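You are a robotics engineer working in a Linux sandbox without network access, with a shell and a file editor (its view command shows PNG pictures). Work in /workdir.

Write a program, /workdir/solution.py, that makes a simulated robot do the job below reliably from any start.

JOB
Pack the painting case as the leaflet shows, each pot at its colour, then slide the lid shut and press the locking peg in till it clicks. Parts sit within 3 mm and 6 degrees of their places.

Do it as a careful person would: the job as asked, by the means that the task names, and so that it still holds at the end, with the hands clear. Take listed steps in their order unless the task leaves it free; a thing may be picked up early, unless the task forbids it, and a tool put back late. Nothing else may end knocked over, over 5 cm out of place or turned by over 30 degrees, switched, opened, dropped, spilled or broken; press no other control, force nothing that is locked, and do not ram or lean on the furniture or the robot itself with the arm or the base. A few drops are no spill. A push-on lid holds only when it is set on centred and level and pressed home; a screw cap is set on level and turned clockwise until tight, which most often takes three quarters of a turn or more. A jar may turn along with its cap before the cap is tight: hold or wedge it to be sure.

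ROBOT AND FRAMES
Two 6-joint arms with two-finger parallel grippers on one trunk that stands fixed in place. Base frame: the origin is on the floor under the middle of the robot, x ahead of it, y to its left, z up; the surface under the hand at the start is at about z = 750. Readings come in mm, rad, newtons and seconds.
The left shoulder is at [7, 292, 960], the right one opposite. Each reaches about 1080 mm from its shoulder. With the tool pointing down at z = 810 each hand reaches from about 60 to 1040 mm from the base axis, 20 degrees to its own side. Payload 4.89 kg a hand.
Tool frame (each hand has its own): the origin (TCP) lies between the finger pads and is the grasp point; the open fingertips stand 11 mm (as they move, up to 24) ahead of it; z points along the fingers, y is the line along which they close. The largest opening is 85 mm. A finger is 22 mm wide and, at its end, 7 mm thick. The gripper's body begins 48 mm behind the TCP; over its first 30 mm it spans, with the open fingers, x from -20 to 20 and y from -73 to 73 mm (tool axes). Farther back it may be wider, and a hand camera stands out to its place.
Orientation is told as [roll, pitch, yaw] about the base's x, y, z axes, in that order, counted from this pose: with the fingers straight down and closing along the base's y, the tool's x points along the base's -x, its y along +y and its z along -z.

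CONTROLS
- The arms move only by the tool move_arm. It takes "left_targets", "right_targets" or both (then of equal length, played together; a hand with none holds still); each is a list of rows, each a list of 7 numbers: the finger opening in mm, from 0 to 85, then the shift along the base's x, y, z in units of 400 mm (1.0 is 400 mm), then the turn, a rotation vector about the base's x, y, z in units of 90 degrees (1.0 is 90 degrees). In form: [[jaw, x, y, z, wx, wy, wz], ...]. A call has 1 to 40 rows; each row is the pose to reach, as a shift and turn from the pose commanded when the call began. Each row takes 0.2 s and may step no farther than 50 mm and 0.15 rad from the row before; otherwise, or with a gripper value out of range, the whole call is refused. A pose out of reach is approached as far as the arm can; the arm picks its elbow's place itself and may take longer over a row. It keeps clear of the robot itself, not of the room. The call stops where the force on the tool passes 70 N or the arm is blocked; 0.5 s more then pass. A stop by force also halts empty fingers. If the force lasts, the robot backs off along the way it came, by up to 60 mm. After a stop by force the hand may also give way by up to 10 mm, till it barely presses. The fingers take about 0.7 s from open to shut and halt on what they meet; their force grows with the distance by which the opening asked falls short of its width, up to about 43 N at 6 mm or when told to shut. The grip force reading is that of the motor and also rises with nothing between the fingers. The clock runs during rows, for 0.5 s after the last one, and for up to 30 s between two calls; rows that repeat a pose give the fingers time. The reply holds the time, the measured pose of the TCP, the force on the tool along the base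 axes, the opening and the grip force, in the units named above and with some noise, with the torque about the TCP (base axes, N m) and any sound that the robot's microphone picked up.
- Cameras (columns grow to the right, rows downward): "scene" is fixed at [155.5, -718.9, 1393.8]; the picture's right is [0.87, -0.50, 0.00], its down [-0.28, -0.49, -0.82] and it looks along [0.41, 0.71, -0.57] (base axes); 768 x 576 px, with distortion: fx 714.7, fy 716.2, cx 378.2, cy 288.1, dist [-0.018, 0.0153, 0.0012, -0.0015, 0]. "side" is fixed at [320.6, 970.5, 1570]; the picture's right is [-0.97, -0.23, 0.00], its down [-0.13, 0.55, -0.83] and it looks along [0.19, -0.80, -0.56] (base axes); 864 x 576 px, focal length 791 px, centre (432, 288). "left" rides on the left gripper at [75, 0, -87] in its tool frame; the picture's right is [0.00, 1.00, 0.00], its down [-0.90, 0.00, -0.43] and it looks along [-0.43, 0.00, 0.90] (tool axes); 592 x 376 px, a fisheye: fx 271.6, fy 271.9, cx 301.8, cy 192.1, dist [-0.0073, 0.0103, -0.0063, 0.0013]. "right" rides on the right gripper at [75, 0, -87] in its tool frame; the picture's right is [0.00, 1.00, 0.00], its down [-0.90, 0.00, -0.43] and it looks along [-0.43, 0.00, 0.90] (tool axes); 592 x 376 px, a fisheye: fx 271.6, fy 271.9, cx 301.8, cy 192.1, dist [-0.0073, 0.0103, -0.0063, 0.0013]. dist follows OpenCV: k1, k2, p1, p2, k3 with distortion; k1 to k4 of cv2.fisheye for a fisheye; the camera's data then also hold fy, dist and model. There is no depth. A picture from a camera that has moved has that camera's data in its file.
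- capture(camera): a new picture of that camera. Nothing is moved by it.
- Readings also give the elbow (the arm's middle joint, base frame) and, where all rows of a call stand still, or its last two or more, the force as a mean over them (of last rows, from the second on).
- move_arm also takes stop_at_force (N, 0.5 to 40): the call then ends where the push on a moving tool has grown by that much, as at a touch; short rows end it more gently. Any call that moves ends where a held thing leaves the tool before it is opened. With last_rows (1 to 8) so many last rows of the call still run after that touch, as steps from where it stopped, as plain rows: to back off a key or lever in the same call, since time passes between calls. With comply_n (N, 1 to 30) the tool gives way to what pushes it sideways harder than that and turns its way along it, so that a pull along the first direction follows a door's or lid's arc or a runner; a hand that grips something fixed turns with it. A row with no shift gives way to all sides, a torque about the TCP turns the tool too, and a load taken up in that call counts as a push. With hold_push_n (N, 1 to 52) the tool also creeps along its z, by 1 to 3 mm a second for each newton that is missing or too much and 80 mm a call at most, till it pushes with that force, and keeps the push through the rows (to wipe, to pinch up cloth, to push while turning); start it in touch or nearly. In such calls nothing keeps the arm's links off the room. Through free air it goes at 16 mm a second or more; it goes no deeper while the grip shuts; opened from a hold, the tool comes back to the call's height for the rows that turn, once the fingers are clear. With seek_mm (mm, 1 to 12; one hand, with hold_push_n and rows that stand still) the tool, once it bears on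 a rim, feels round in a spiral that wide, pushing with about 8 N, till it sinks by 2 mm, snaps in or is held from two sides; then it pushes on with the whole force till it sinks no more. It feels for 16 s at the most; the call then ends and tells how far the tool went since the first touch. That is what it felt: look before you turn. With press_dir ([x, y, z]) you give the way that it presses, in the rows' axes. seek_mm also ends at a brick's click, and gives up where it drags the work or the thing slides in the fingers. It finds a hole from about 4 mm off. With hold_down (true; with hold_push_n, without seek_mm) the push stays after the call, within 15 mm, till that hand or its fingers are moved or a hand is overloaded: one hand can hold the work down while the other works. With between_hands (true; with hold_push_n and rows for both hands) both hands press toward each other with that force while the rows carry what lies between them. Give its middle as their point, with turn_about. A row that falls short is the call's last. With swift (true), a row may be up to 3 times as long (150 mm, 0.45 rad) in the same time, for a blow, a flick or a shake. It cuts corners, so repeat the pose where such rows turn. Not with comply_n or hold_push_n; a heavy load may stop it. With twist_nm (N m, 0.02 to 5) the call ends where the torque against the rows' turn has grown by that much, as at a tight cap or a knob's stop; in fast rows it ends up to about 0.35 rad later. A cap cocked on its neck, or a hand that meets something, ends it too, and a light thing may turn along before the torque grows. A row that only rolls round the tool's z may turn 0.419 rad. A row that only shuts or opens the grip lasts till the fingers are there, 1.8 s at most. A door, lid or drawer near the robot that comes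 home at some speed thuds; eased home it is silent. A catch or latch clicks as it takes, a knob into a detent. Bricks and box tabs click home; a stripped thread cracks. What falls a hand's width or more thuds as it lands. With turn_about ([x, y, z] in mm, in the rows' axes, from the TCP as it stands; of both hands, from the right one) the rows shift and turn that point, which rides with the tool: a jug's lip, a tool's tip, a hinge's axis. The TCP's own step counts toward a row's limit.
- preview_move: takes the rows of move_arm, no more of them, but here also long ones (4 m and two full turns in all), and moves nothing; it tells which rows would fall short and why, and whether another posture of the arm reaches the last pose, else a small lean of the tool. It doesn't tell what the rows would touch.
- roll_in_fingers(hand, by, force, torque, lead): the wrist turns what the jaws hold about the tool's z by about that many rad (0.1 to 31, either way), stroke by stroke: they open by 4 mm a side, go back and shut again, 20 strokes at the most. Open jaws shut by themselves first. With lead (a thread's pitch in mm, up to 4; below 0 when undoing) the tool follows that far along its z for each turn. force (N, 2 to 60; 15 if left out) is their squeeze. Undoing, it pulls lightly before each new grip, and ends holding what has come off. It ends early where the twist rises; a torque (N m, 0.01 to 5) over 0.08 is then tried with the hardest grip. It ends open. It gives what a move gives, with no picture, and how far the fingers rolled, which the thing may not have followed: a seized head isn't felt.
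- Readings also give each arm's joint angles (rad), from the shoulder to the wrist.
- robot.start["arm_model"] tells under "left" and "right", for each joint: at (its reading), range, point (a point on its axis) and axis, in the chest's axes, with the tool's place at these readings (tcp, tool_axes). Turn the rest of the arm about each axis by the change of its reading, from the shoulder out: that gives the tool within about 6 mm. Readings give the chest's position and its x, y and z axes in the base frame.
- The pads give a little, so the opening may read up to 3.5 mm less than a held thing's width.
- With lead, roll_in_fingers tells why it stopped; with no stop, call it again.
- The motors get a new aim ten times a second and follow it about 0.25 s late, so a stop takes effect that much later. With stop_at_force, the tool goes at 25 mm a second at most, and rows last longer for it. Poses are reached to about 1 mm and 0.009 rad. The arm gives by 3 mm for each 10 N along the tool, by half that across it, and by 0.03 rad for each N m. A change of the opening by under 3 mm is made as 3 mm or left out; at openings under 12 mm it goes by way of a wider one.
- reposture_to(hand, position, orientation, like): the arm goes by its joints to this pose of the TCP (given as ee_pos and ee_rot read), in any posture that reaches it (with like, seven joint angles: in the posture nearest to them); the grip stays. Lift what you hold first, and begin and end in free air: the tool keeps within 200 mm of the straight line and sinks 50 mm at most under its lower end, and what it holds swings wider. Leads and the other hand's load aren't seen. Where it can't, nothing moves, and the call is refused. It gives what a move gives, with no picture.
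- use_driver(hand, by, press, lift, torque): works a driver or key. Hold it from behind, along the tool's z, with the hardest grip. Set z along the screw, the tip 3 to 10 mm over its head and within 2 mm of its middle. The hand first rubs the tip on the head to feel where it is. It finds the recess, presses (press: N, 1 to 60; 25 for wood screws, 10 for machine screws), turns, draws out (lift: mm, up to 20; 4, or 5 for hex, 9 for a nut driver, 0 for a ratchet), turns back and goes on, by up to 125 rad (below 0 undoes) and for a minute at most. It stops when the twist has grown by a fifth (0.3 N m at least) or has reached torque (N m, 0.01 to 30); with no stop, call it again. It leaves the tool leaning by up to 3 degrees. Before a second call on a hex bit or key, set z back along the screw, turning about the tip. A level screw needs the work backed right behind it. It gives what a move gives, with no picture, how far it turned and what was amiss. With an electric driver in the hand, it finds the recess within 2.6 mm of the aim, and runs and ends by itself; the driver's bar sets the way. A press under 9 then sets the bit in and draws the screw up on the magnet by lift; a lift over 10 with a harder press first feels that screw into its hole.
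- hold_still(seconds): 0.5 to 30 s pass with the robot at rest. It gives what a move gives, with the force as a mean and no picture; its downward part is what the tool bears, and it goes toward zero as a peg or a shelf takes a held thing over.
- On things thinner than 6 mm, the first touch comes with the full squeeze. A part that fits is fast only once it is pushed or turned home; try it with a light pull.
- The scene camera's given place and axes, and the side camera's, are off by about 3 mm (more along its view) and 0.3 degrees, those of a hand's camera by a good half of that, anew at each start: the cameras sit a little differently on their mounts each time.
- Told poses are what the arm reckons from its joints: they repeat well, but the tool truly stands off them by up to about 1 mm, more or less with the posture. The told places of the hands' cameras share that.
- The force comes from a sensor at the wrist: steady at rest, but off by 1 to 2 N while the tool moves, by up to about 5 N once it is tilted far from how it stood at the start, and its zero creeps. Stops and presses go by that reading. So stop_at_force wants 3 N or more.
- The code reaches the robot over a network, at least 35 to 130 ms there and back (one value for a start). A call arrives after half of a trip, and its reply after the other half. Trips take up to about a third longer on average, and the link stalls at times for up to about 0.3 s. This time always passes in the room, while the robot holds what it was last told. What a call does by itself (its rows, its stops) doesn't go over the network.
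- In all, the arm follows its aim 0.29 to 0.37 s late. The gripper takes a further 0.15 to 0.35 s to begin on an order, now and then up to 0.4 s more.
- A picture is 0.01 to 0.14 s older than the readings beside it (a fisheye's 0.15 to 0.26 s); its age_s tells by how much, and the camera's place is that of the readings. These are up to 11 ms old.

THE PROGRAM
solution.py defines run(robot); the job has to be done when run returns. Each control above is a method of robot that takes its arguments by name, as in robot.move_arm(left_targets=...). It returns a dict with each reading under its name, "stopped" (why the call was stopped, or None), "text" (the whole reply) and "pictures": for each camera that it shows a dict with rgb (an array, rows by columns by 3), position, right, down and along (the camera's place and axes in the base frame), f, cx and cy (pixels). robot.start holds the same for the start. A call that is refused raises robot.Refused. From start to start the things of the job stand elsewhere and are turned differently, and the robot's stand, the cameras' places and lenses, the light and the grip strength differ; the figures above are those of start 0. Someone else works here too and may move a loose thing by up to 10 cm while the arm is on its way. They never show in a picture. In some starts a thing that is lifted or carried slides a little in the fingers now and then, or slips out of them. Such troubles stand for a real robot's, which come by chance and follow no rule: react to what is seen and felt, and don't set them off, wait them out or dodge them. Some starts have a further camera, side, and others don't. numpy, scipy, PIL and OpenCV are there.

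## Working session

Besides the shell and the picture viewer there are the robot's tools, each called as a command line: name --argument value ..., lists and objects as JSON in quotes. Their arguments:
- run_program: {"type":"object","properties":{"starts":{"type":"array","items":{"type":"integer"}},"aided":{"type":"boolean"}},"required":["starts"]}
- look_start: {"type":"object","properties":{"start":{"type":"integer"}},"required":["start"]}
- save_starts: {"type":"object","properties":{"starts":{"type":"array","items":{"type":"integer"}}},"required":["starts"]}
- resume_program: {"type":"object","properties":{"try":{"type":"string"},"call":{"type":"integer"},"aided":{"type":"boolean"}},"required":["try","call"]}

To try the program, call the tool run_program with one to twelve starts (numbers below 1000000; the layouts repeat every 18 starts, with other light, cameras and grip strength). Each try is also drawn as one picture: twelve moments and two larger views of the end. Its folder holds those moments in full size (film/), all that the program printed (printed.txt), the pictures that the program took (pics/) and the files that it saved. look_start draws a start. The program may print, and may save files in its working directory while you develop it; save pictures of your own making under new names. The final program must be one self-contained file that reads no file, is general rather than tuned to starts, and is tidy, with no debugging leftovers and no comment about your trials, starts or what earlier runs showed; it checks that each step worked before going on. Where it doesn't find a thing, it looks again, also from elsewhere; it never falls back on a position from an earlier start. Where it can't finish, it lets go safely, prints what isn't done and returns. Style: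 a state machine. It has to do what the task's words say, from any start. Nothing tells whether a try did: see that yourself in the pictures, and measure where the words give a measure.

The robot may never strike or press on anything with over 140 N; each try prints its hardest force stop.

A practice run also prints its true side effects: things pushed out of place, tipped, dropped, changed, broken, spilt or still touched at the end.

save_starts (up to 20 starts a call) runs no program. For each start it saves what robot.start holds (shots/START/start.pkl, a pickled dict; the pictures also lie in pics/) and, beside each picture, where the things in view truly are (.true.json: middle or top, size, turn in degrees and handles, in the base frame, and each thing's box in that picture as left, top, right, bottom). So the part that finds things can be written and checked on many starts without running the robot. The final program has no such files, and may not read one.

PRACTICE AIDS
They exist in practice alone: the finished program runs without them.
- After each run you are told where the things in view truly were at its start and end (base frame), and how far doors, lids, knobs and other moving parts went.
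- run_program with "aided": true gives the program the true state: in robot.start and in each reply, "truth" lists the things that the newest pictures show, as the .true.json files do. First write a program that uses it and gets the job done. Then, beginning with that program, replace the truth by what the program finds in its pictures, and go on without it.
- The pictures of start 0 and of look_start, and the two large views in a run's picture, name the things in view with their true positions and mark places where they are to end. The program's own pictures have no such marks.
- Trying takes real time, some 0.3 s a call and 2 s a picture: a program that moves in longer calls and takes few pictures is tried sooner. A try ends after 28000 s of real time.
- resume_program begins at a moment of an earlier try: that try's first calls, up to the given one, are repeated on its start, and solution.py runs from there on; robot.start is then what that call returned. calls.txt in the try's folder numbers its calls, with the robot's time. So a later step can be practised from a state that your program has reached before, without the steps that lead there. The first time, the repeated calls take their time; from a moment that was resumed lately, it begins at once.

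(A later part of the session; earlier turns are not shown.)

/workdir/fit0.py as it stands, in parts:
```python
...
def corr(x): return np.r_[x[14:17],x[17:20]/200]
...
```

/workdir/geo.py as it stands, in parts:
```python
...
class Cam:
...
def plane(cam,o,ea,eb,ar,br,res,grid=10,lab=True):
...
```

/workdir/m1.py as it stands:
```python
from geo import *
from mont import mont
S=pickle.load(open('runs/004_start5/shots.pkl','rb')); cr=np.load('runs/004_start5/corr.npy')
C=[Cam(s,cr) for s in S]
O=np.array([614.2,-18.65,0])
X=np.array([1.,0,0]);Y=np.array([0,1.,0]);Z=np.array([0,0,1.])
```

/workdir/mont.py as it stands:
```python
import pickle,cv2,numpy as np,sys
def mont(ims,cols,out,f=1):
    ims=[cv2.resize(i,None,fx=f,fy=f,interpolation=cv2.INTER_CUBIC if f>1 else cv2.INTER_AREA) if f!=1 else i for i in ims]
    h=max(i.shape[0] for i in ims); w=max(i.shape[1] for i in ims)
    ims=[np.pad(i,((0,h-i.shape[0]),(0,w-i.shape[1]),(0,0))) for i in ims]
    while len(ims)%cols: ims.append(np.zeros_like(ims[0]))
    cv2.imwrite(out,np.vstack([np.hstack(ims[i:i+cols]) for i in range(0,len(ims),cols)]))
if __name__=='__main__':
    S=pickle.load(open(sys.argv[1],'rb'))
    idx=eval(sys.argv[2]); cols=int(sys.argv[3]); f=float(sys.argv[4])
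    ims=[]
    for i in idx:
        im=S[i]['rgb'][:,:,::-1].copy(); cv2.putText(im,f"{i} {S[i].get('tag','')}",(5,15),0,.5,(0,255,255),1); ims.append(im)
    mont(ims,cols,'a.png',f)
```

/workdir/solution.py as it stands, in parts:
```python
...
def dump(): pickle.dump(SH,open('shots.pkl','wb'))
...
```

View /workdir/a.png

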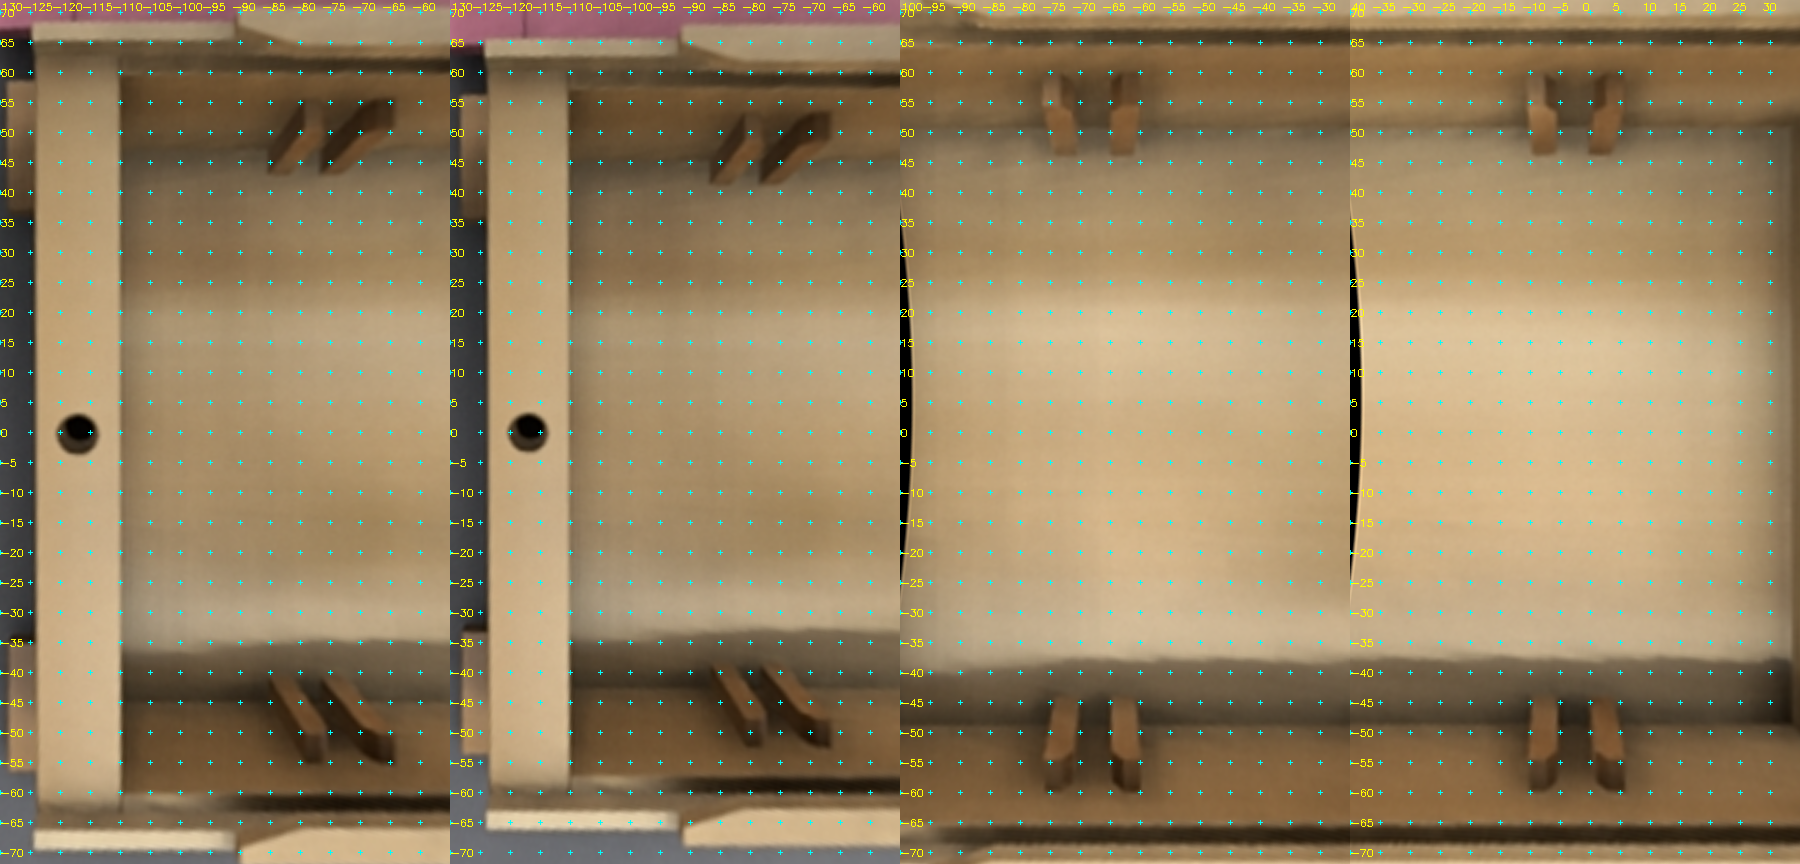

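View /workdir/b.png

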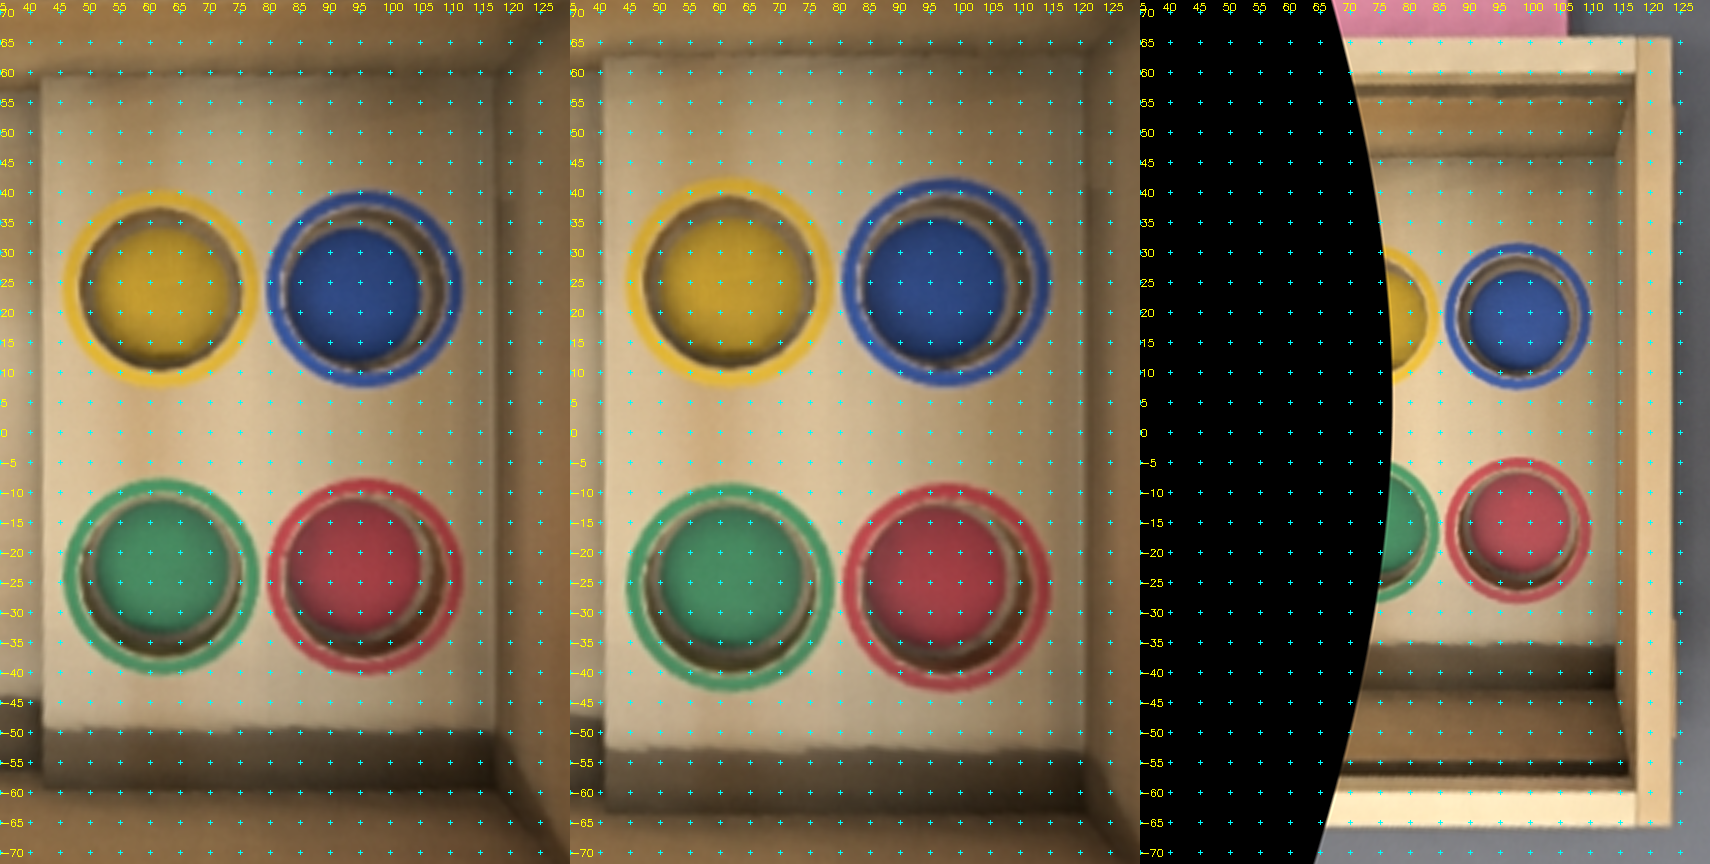

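```bash
cd /workdir && python3 -c "
from m1 import *
S2=pickle.load(open('runs/002_start5/shots.pkl','rb')); C2=[Cam(s,cr) for s in S2]
a=plane(C[37],[629.2,222.3,0],X,Z,(-70,70),(752,792),8,grid=5)
b=plane(C[39],[422.4,-211.6,0],np.array([0.5,-0.86,0])*-1,Z,(-20,20),(752,796),12,grid=5)
c=plane(C2[25],[472.2,229,778],Y,-X,(-75,75),(-45,45),7,grid=5)
d=plane(Cam(S2[18],np.load('runs/002_start5/corr.npy')),[685,-264.5,777.5],Y,-X,(-75,75),(-15,15),7,grid=5)
im=np.zeros((1170,1620,3),np.uint8)
im[:a.shape[0],:a.shape[1]]=a; im[:b.shape[0],1130:1130+b.shape[1]]=b; im[325:325+c.shape[0],:c.shape[1]]=c; im[958:958+d.shape[0],:d.shape[1]]=d
e=plane(C[39],[568.4,-173.6,0],np.array([-0.2,0.98,0]),Z,(-20,20),(752,796),12,grid=5); im[560:560+e.shape[0],1130:1130+e.shape[1]]=e
cv2.imwrite('a.png',im)
c2=np.load('runs/002_start5/corr.npy')
mont([plane(Cam(S2[i],c2),[469.3,-33.5,z],Y,-X,r,(-70,70),4.3,grid=10) for i,z,r in ((20,771,(-130,5)),(20,787,(-130,5)),(21,771,(-5,130)))],3,'b.png')
"
```

```text
(no output)
```

View /workdir/a.png

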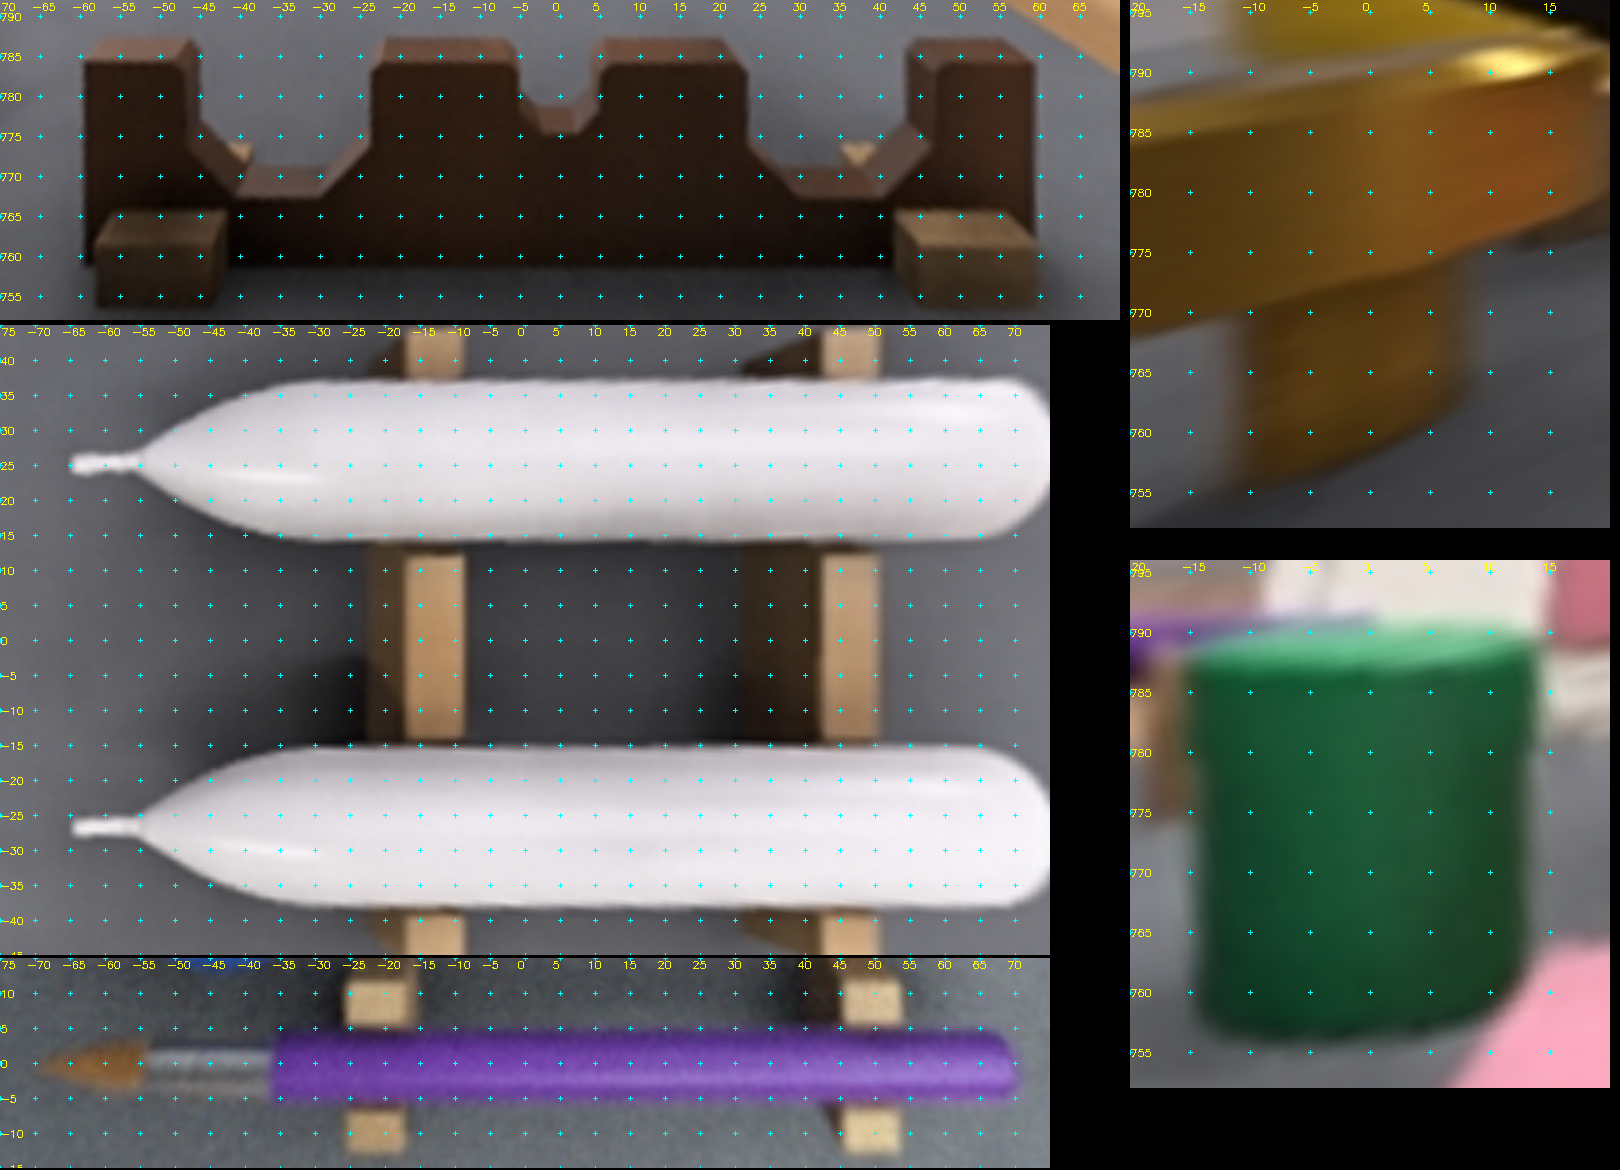

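View /workdir/b.png

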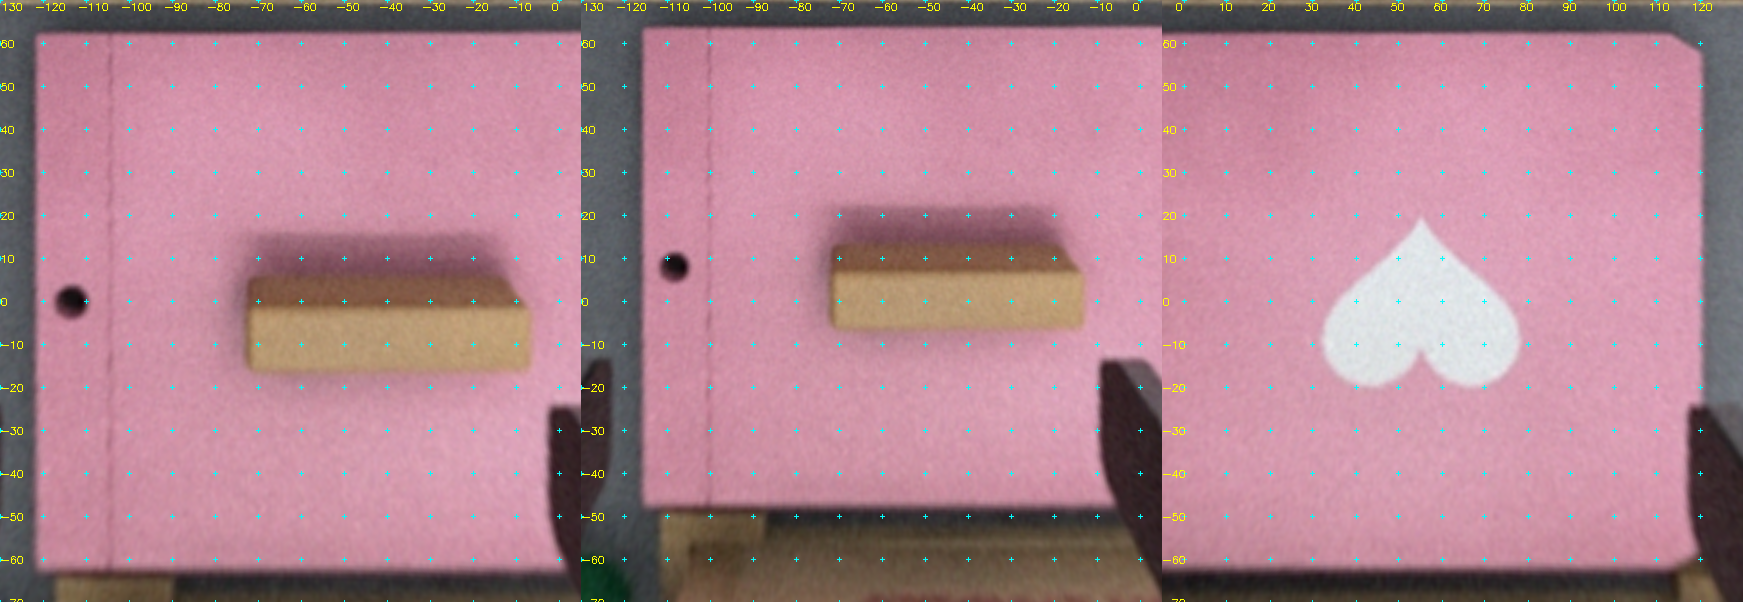

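```bash
cd /workdir && python3 -c "
import pickle,cv2,numpy as np
from mont import mont
ims=[]
for s in (2,10):
    d=pickle.load(open(f'shots/{s}/start.pkl','rb'))
    for c in('scene','side'): ims.append(d['pictures'][c]['rgb'][:,:,::-1]); print(s,c,d['pictures'][c]['position'],d['pictures'][c]['along'])
mont(ims,2,'a.png',.7)
ims=[]
for s in range(0,18):
    d=pickle.load(open(f'shots/{s}/start.pkl','rb'))
    for c in('right','left'): ims.append(d['pictures'][c]['rgb'][:250,50:550,::-1])
mont(ims,6,'b.png',.62)
"
```

```text
2 scene [ 703.2 -560.2 1617.7] [-0.191   0.5181 -0.8337]
2 side [ -98.9  381.5 1893.7] [ 0.489  -0.4209 -0.764 ]
10 scene [ 767.5 -629.1 1536.1] [-0.3195  0.5762 -0.7523]
10 side [ 306.8  -32.  1790.2] [ 0.1232 -0.0275 -0.992 ]
```

View /workdir/a.png

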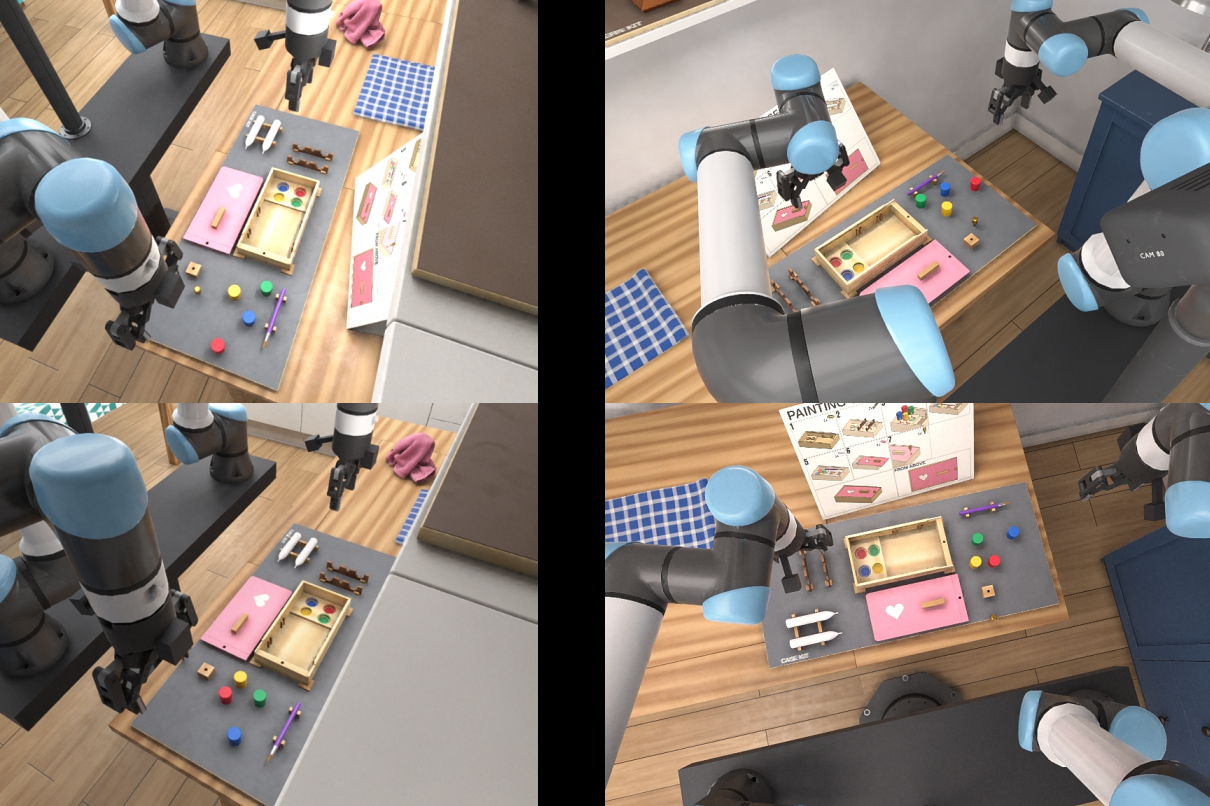

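View /workdir/b.png

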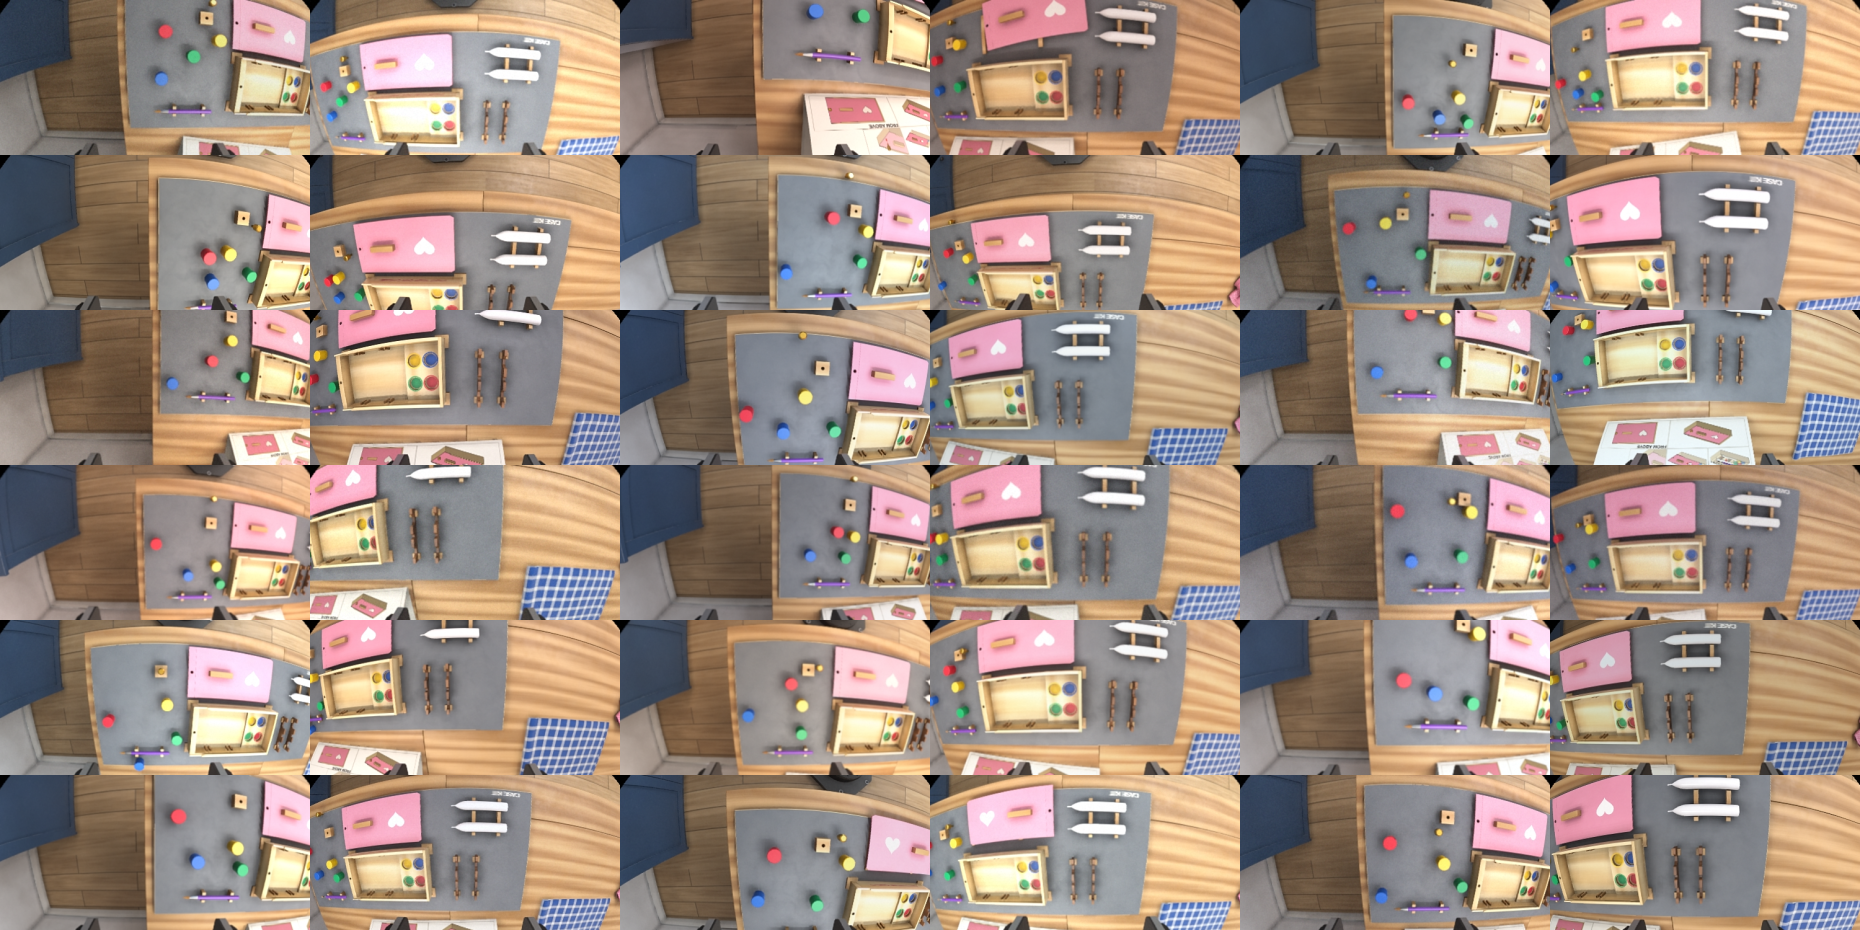

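```bash
cd /workdir && cat > aided1.py <<'E'
import numpy as np, pickle
from scipy.spatial.transform import Rotation as Rot
def rpy(r): return Rot.from_euler('xyz',r).as_matrix()
def rz(d): return Rot.from_euler('z',d,degrees=True).as_matrix()
SH=[]; T={}
class Arm:
    def __init__(s,robot,side):
        s.r=robot; s.side=side; s.last=robot.start; s.jaw=85; s.sync()
    def meas(s): return np.array(s.last[s.side+'_ee_pos'],float), rpy(s.last[s.side+'_ee_rot'])
    def sync(s): s.p,s.R=s.meas()
    def go(s,p=None,R=None,jaw=None,step=35,astep=0.14,hold=1,tag='',**kw):
        p=s.p.copy() if p is None else np.array(p,float); R=s.R if R is None else R
        if jaw is not None: s.jaw=jaw
        d=p-s.p; w=Rot.from_matrix(R@s.R.T).as_rotvec()
        n=max(1,int(np.ceil(max(np.linalg.norm(d)/step,np.linalg.norm(w)/astep))))
        n=min(n,40-hold)
        rows=[[s.jaw,*(d*k/n/400),*(w*k/n/(np.pi/2))] for k in range(1,n+1)]
        rows+=[rows[-1]]*hold
        s.last=r=s.r.move_arm(**{s.side+'_targets':[[float(x) for x in r] for r in rows]},**kw)
        s.p=p; s.R=R
        mp,mR=s.meas(); S=s.side
        extra=[l for l in r['text'].split('\n') if not l.startswith(('left_','right_','chest','clock','left joints','right joints'))]
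        if tag or r['stopped'] or extra or np.linalg.norm(mp-p)>1.5: print(f"{r['clock']} {tag} err{np.round(mp-p,1)} z{mp[2]} F{r[S+'_force']} w{r[S+'_width']} g{r[S+'_finger_force']}",r['stopped'] or '',extra or '',{k:v for k,v in r.items() if not k.startswith(('left','right','chest')) and k not in('text','truth','pictures','clock','stopped')} or '')
        if r['stopped'] or np.linalg.norm(mp-p)>2.5 or 'hold_push_n' in kw: s.sync()
        return r
    def shot(s,tag=''):
        r=s.r.capture(camera=s.side); p=dict(r['pictures'][s.side]); p.update(tag=tag,cam=s.side,tcp=s.last[s.side+'_ee_pos'],rot=s.last[s.side+'_ee_rot'],width=s.last[s.side+'_width'],truth=r.get('truth'))
        SH.append(p); return r['truth']
def find(tr,name,near):
    c=[t for t in tr if t['name']==name]
    return min(c,key=lambda t:np.linalg.norm(np.array(t['centre'][:2])-near[:2]))
def run(robot):
    try: job(robot)
    finally: pickle.dump(SH,open('shots.pkl','wb'))
def job(robot):
    tr0=robot.start['truth']
    c=np.array(find(tr0,'painting case',np.zeros(3))['centre']); c[2]=0
    L=Arm(robot,'left'); R=Arm(robot,'right')
    def park(a): a.go([a.p[0],a.p[1],900]); a.go(c+[-60,370 if a is L else -370,980],rz(0))
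    def pick(a,name,near,yaw,z,w,off=(0,0),rel=False):
        t=find(tr0,name,near); p=np.array(t['centre'])
        for k in range(3):
            a.go([p[0],p[1],875],rz(yaw),jaw=85,hold=2)
            t=find(a.shot('look '+name),name,p); q=np.array(t['centre'])
            if np.linalg.norm(q-p)<2: break
            print('MOVED',name,p,t); p=q
        dy=t['yaw']+90 if rel else 0
        p=p+rz(dy)@[off[0],off[1],0]
        if rel: yaw=(yaw+dy+180)%360-180
        a.go([p[0],p[1],835],rz(yaw),jaw=w+16,hold=2); t2=find(a.shot('pre '+name),name,p)
        if np.linalg.norm(np.array(t2['centre'])-q)>2: print('MOVED2',t2)
        a.go([p[0],p[1],z],step=15,tag='down '+name); a.go(jaw=0,hold=2,tag='grip'); a.shot('gripped '+name)
        a.go([p[0],p[1],z+65],step=20,hold=2,tag='lift'); t=find(a.shot('lifted '+name),name,p); print('  rel',np.round(np.array(t['centre'])-a.meas()[0],1),t['yaw'],t['tilt'])
    def place(a,name,uv,yaw,z,w,pre=14):
        p=c+[uv[0],uv[1],z]
        a.go([p[0],p[1],a.p[2]],rz(yaw),hold=2); a.go(p+[0,0,pre],hold=2,step=20); t=find(a.shot('over '+name),name,p); print('  rel',np.round(np.array(t['centre'])-a.meas()[0],1),t['yaw'],t['tilt'])
        a.go(p-[0,0,3],step=3,stop_at_force=5,hold=0,tag='insert')
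        if a.meas()[0][2]>z+2:
            a.go(hold=4,hold_push_n=10,seek_mm=3,tag='seek')
            if a.meas()[0][2]>z+2: a.go([a.p[0],a.p[1],z-3],step=3,stop_at_force=8,hold=0,tag='insert2')
        a.go(jaw=w+9,hold=2,tag='open'); a.go(a.p+[0,0,60],step=20); t=find(a.shot('placed '+name),name,p); print('  PLACED',name,np.array(t['centre'])-c,t['yaw'],t['tilt'])
    park(R)
    for v0,v1 in((194,-68),(244,-2)):
        pick(L,'notched rib',c+[15,v0,0],0,791.5,6); place(L,'notched rib',(0,v1),0,796.5,6,pre=46)
    park(L)
    for col,uv in(('blue',(-24,96)),('red',(24,96)),('yellow',(-24,62)),('green',(24,62))):
        pick(R,col+' paint pot',c,90,802,28); place(R,col+' paint pot',uv,90,807,28)
    park(R)
    for u0,u1 in((-116,35),(-168,-35)):
        pick(L,'blank candle',c+[u0,248,0],90,795.3,22,(0,4)); place(L,'blank candle',(u1,-35),90,801.3,22,pre=25)
    park(L)
    pick(R,'kit brush',c,90,796.4,9); place(R,'kit brush',(0,-36),90,803.9,9,pre=20)
    pick(R,'sliding lid',c,90,797.5,14,(0,-30),rel=True)
    R.go(c+[0,-104-151,R.p[2]],rz(90),hold=2); R.go(c+[0,-255,840],hold=2); R.shot('over lid')
    R.go(c+[0,-255,824],step=2,hold=0,stop_at_force=3,tag='liddown'); R.shot('lid down')
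    for v in(-235,-200,-120,-50,-30): R.go(c+[0,v,R.p[2]],step=5,hold=0,stop_at_force=10,tag='slide')
    R.go(jaw=30,hold=2,tag='open'); R.go(R.p+[0,0,50]); t=find(R.shot('placed lid'),'sliding lid',c); print('  PLACED',np.array(t['centre'])-c,t)
    pick(R,'locking peg',c,0,801.5,15)
    R.go(c+[0,-117,R.p[2]],hold=2); R.go(c+[0,-117,850],hold=2); R.shot('over peg')
    R.go(c+[0,-117,825],step=2,hold=0,stop_at_force=5,tag='pegdown')
    R.go(hold=4,hold_push_n=25,seek_mm=3,tag='seek')
    R.go(jaw=30,hold=2,tag='open'); R.go(R.p+[0,0,50]); t=find(R.shot('placed peg'),'locking peg',c); print('  PLACED',np.array(t['centre'])-c,t)
    park(R)
E
cp aided1.py solution.py
```

```text
(no output)
```

run_program --starts '[5]' --aided true

```text
start 5: the program ran to its end; ended at 311 s after 199 calls; force stops 0; side effects: none; picture: runs/005_start5/film.png
truly, at the start (base frame, mm): notched rib middle [630.0, 175.0, 772.0], turned -90.0 degrees; notched rib middle [630.0, 225.0, 772.0], turned -90.0 degrees; blank candle middle [447.0, 229.0, 778.0], turned 0.0 degrees; blank candle middle [499.0, 229.0, 778.0], turned 0.0 degrees; kit brush middle [685.0, -264.0, 777.0], turned 180.0 degrees; red paint pot middle [501.0, -353.0, 774.0], turned -174.0 degrees; green paint pot middle [569.0, -174.0, 774.0], turned -109.0 degrees; blue paint pot middle [653.0, -304.0, 774.0], turned 175.0 degrees; yellow paint pot middle [491.0, -261.0, 774.0], turned -134.0 degrees; sliding lid middle [470.0, -33.0, 777.0], turned -90.0 degrees; locking peg middle [423.0, -212.0, 775.0], turned -151.0 degrees; painting case middle [615.0, -19.0, 783.0], turned -90.0 degrees; case kit board middle [570.0, -15.0, 764.0], turned -90.0 degrees; case leaflet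 middle [889.0, -26.0, 883.0], turned -88.0 degrees
truly, at the end (base frame, mm): notched rib middle [615.0, -42.0, 777.0], turned -89.0 degrees; notched rib middle [627.0, 274.0, 770.0], turned 77.0 degrees; blank candle middle [580.0, -13.0, 781.0], turned -26.0 degrees; blank candle middle [648.0, -6.0, 781.0], turned -20.0 degrees; kit brush middle [615.0, -10.0, 780.0], turned -147.0 degrees; red paint pot middle [636.0, 122.0, 779.0], turned -172.0 degrees; green paint pot middle [637.0, 88.0, 779.0], turned -108.0 degrees; blue paint pot middle [589.0, 122.0, 779.0], turned 174.0 degrees; yellow paint pot middle [589.0, 88.0, 779.0], turned -133.0 degrees; sliding lid middle [613.0, -177.0, 793.0], turned -91.0 degrees; locking peg middle [424.0, -170.0, 775.0], turned -148.0 degrees; painting case middle [614.0, 26.0, 783.0], turned -89.0 degrees; case kit board middle [570.0, 29.0, 764.0], turned -89.0 degrees; tea towel middle [822.0, 600.0, 753.0], its own corners [[936.0, 767.0, 751.0], [931.0, 765.0, 753.0], [932.0, 758.0, 754.0], [932.0, 754.0, 756.0]], 26% lying open
ng as the tool got ["stopped in row 4 (right hand): the force on the tool changed by as much as was asked; the commanded pose now lies on the row's line, as far along as the tool got"] {'stopped in row 4 (right hand)': "the force on the tool changed by as much as was asked; the commanded pose now lies on the row's line, as far along as the tool got"}
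263.0 slide err[  -0.5 -163.1   -0.6] z826.0 F[0.0, -0.1, -1.2] w13.9 g32.2 stopped in row 9 (right hand): the force on the tool changed by as much as was asked; the commanded pose now lies on the row's line, as far along as the tool got ["stopped in row 9 (right hand): the force on the tool changed by as much as was asked; the commanded pose now lies on the row's line, as far along as the tool got"] {'stopped in row 9 (right hand)': "the force on the tool changed by as much as was asked; the commanded pose now lies on the row's line, as far along as the tool got"}
264.7 open err[-0.2 -0.5  0.7] z826.7 F[0.1, 0.1, -0.5] w30.1 g0.2   
  PLACED [  -1. -165.  796.] {'name': 'sliding lid', 'centre': [614.0, -184.0, 796.0], 'size': [242.0, 125.0, 20.0], 'yaw': -90.0, 'tilt': 12, 'foot_top_z': [759.0, 834.0]}
MOVED locking peg [ 423. -212.  775.] {'name': 'locking peg', 'centre': [424.0, -170.0, 775.0], 'size': [15.0, 15.0, 32.0], 'yaw': -151.0, 'tilt': 0, 'foot_top_z': [759.0, 791.0]}
274.6 down locking peg err[-0.1  0.   0.5] z802.0 F[0.1, 0.1, -0.2] w31.3 g0.0   
276.6 grip err[-0.1  0.   0.6] z802.1 F[0.2, 0.4, 0.2] w14.9 g32.7   
278.6 lift err[-0.4 -0.1  0.8] z867.3 F[0.1, 0.3, -0.3] w0.0 g25.7 stopped in row 6 (right hand): the held thing left the tool; the commanded pose is now the measured one ['stopped in row 6 (right hand): the held thing left the tool; the commanded pose is now the measured one'] {'stopped in row 6 (right hand)': 'the held thing left the tool; the commanded pose is now the measured one'}
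  rel [  0.4   0.1 -92.3] -148.0 0
285.8 pegdown err[0.4 0.3 0.2] z825.2 F[0.6, 0.0, 0.0] w0.0 g25.0   
303.3 seek err[-3.2 -2.8 -6.6] z818.4 F[1.0, -6.1, 8.9] w0.0 g25.5  ['the right tool went since the first touch: [-4.0, -3.2, -2.7]'] {'the right tool went since the first touch': [-4.0, -3.2, -2.7]}
306.1 open err[ 0.2 -0.4  1.4] z819.8 F[0.4, -0.7, 3.2] w30.4 g0.1   
307.4  err[-1.3  1.9 -3.3] z865.1 F[0.3, 0.0, -0.3] w30.1 g0.1   
  PLACED [-191. -151.  775.] {'name': 'locking peg', 'centre': [424.0, -170.0, 775.0], 'size': [15.0, 15.0, 32.0], 'yaw': -148.0, 'tilt': 0, 'foot_top_z': [759.0, 791.0]}
```

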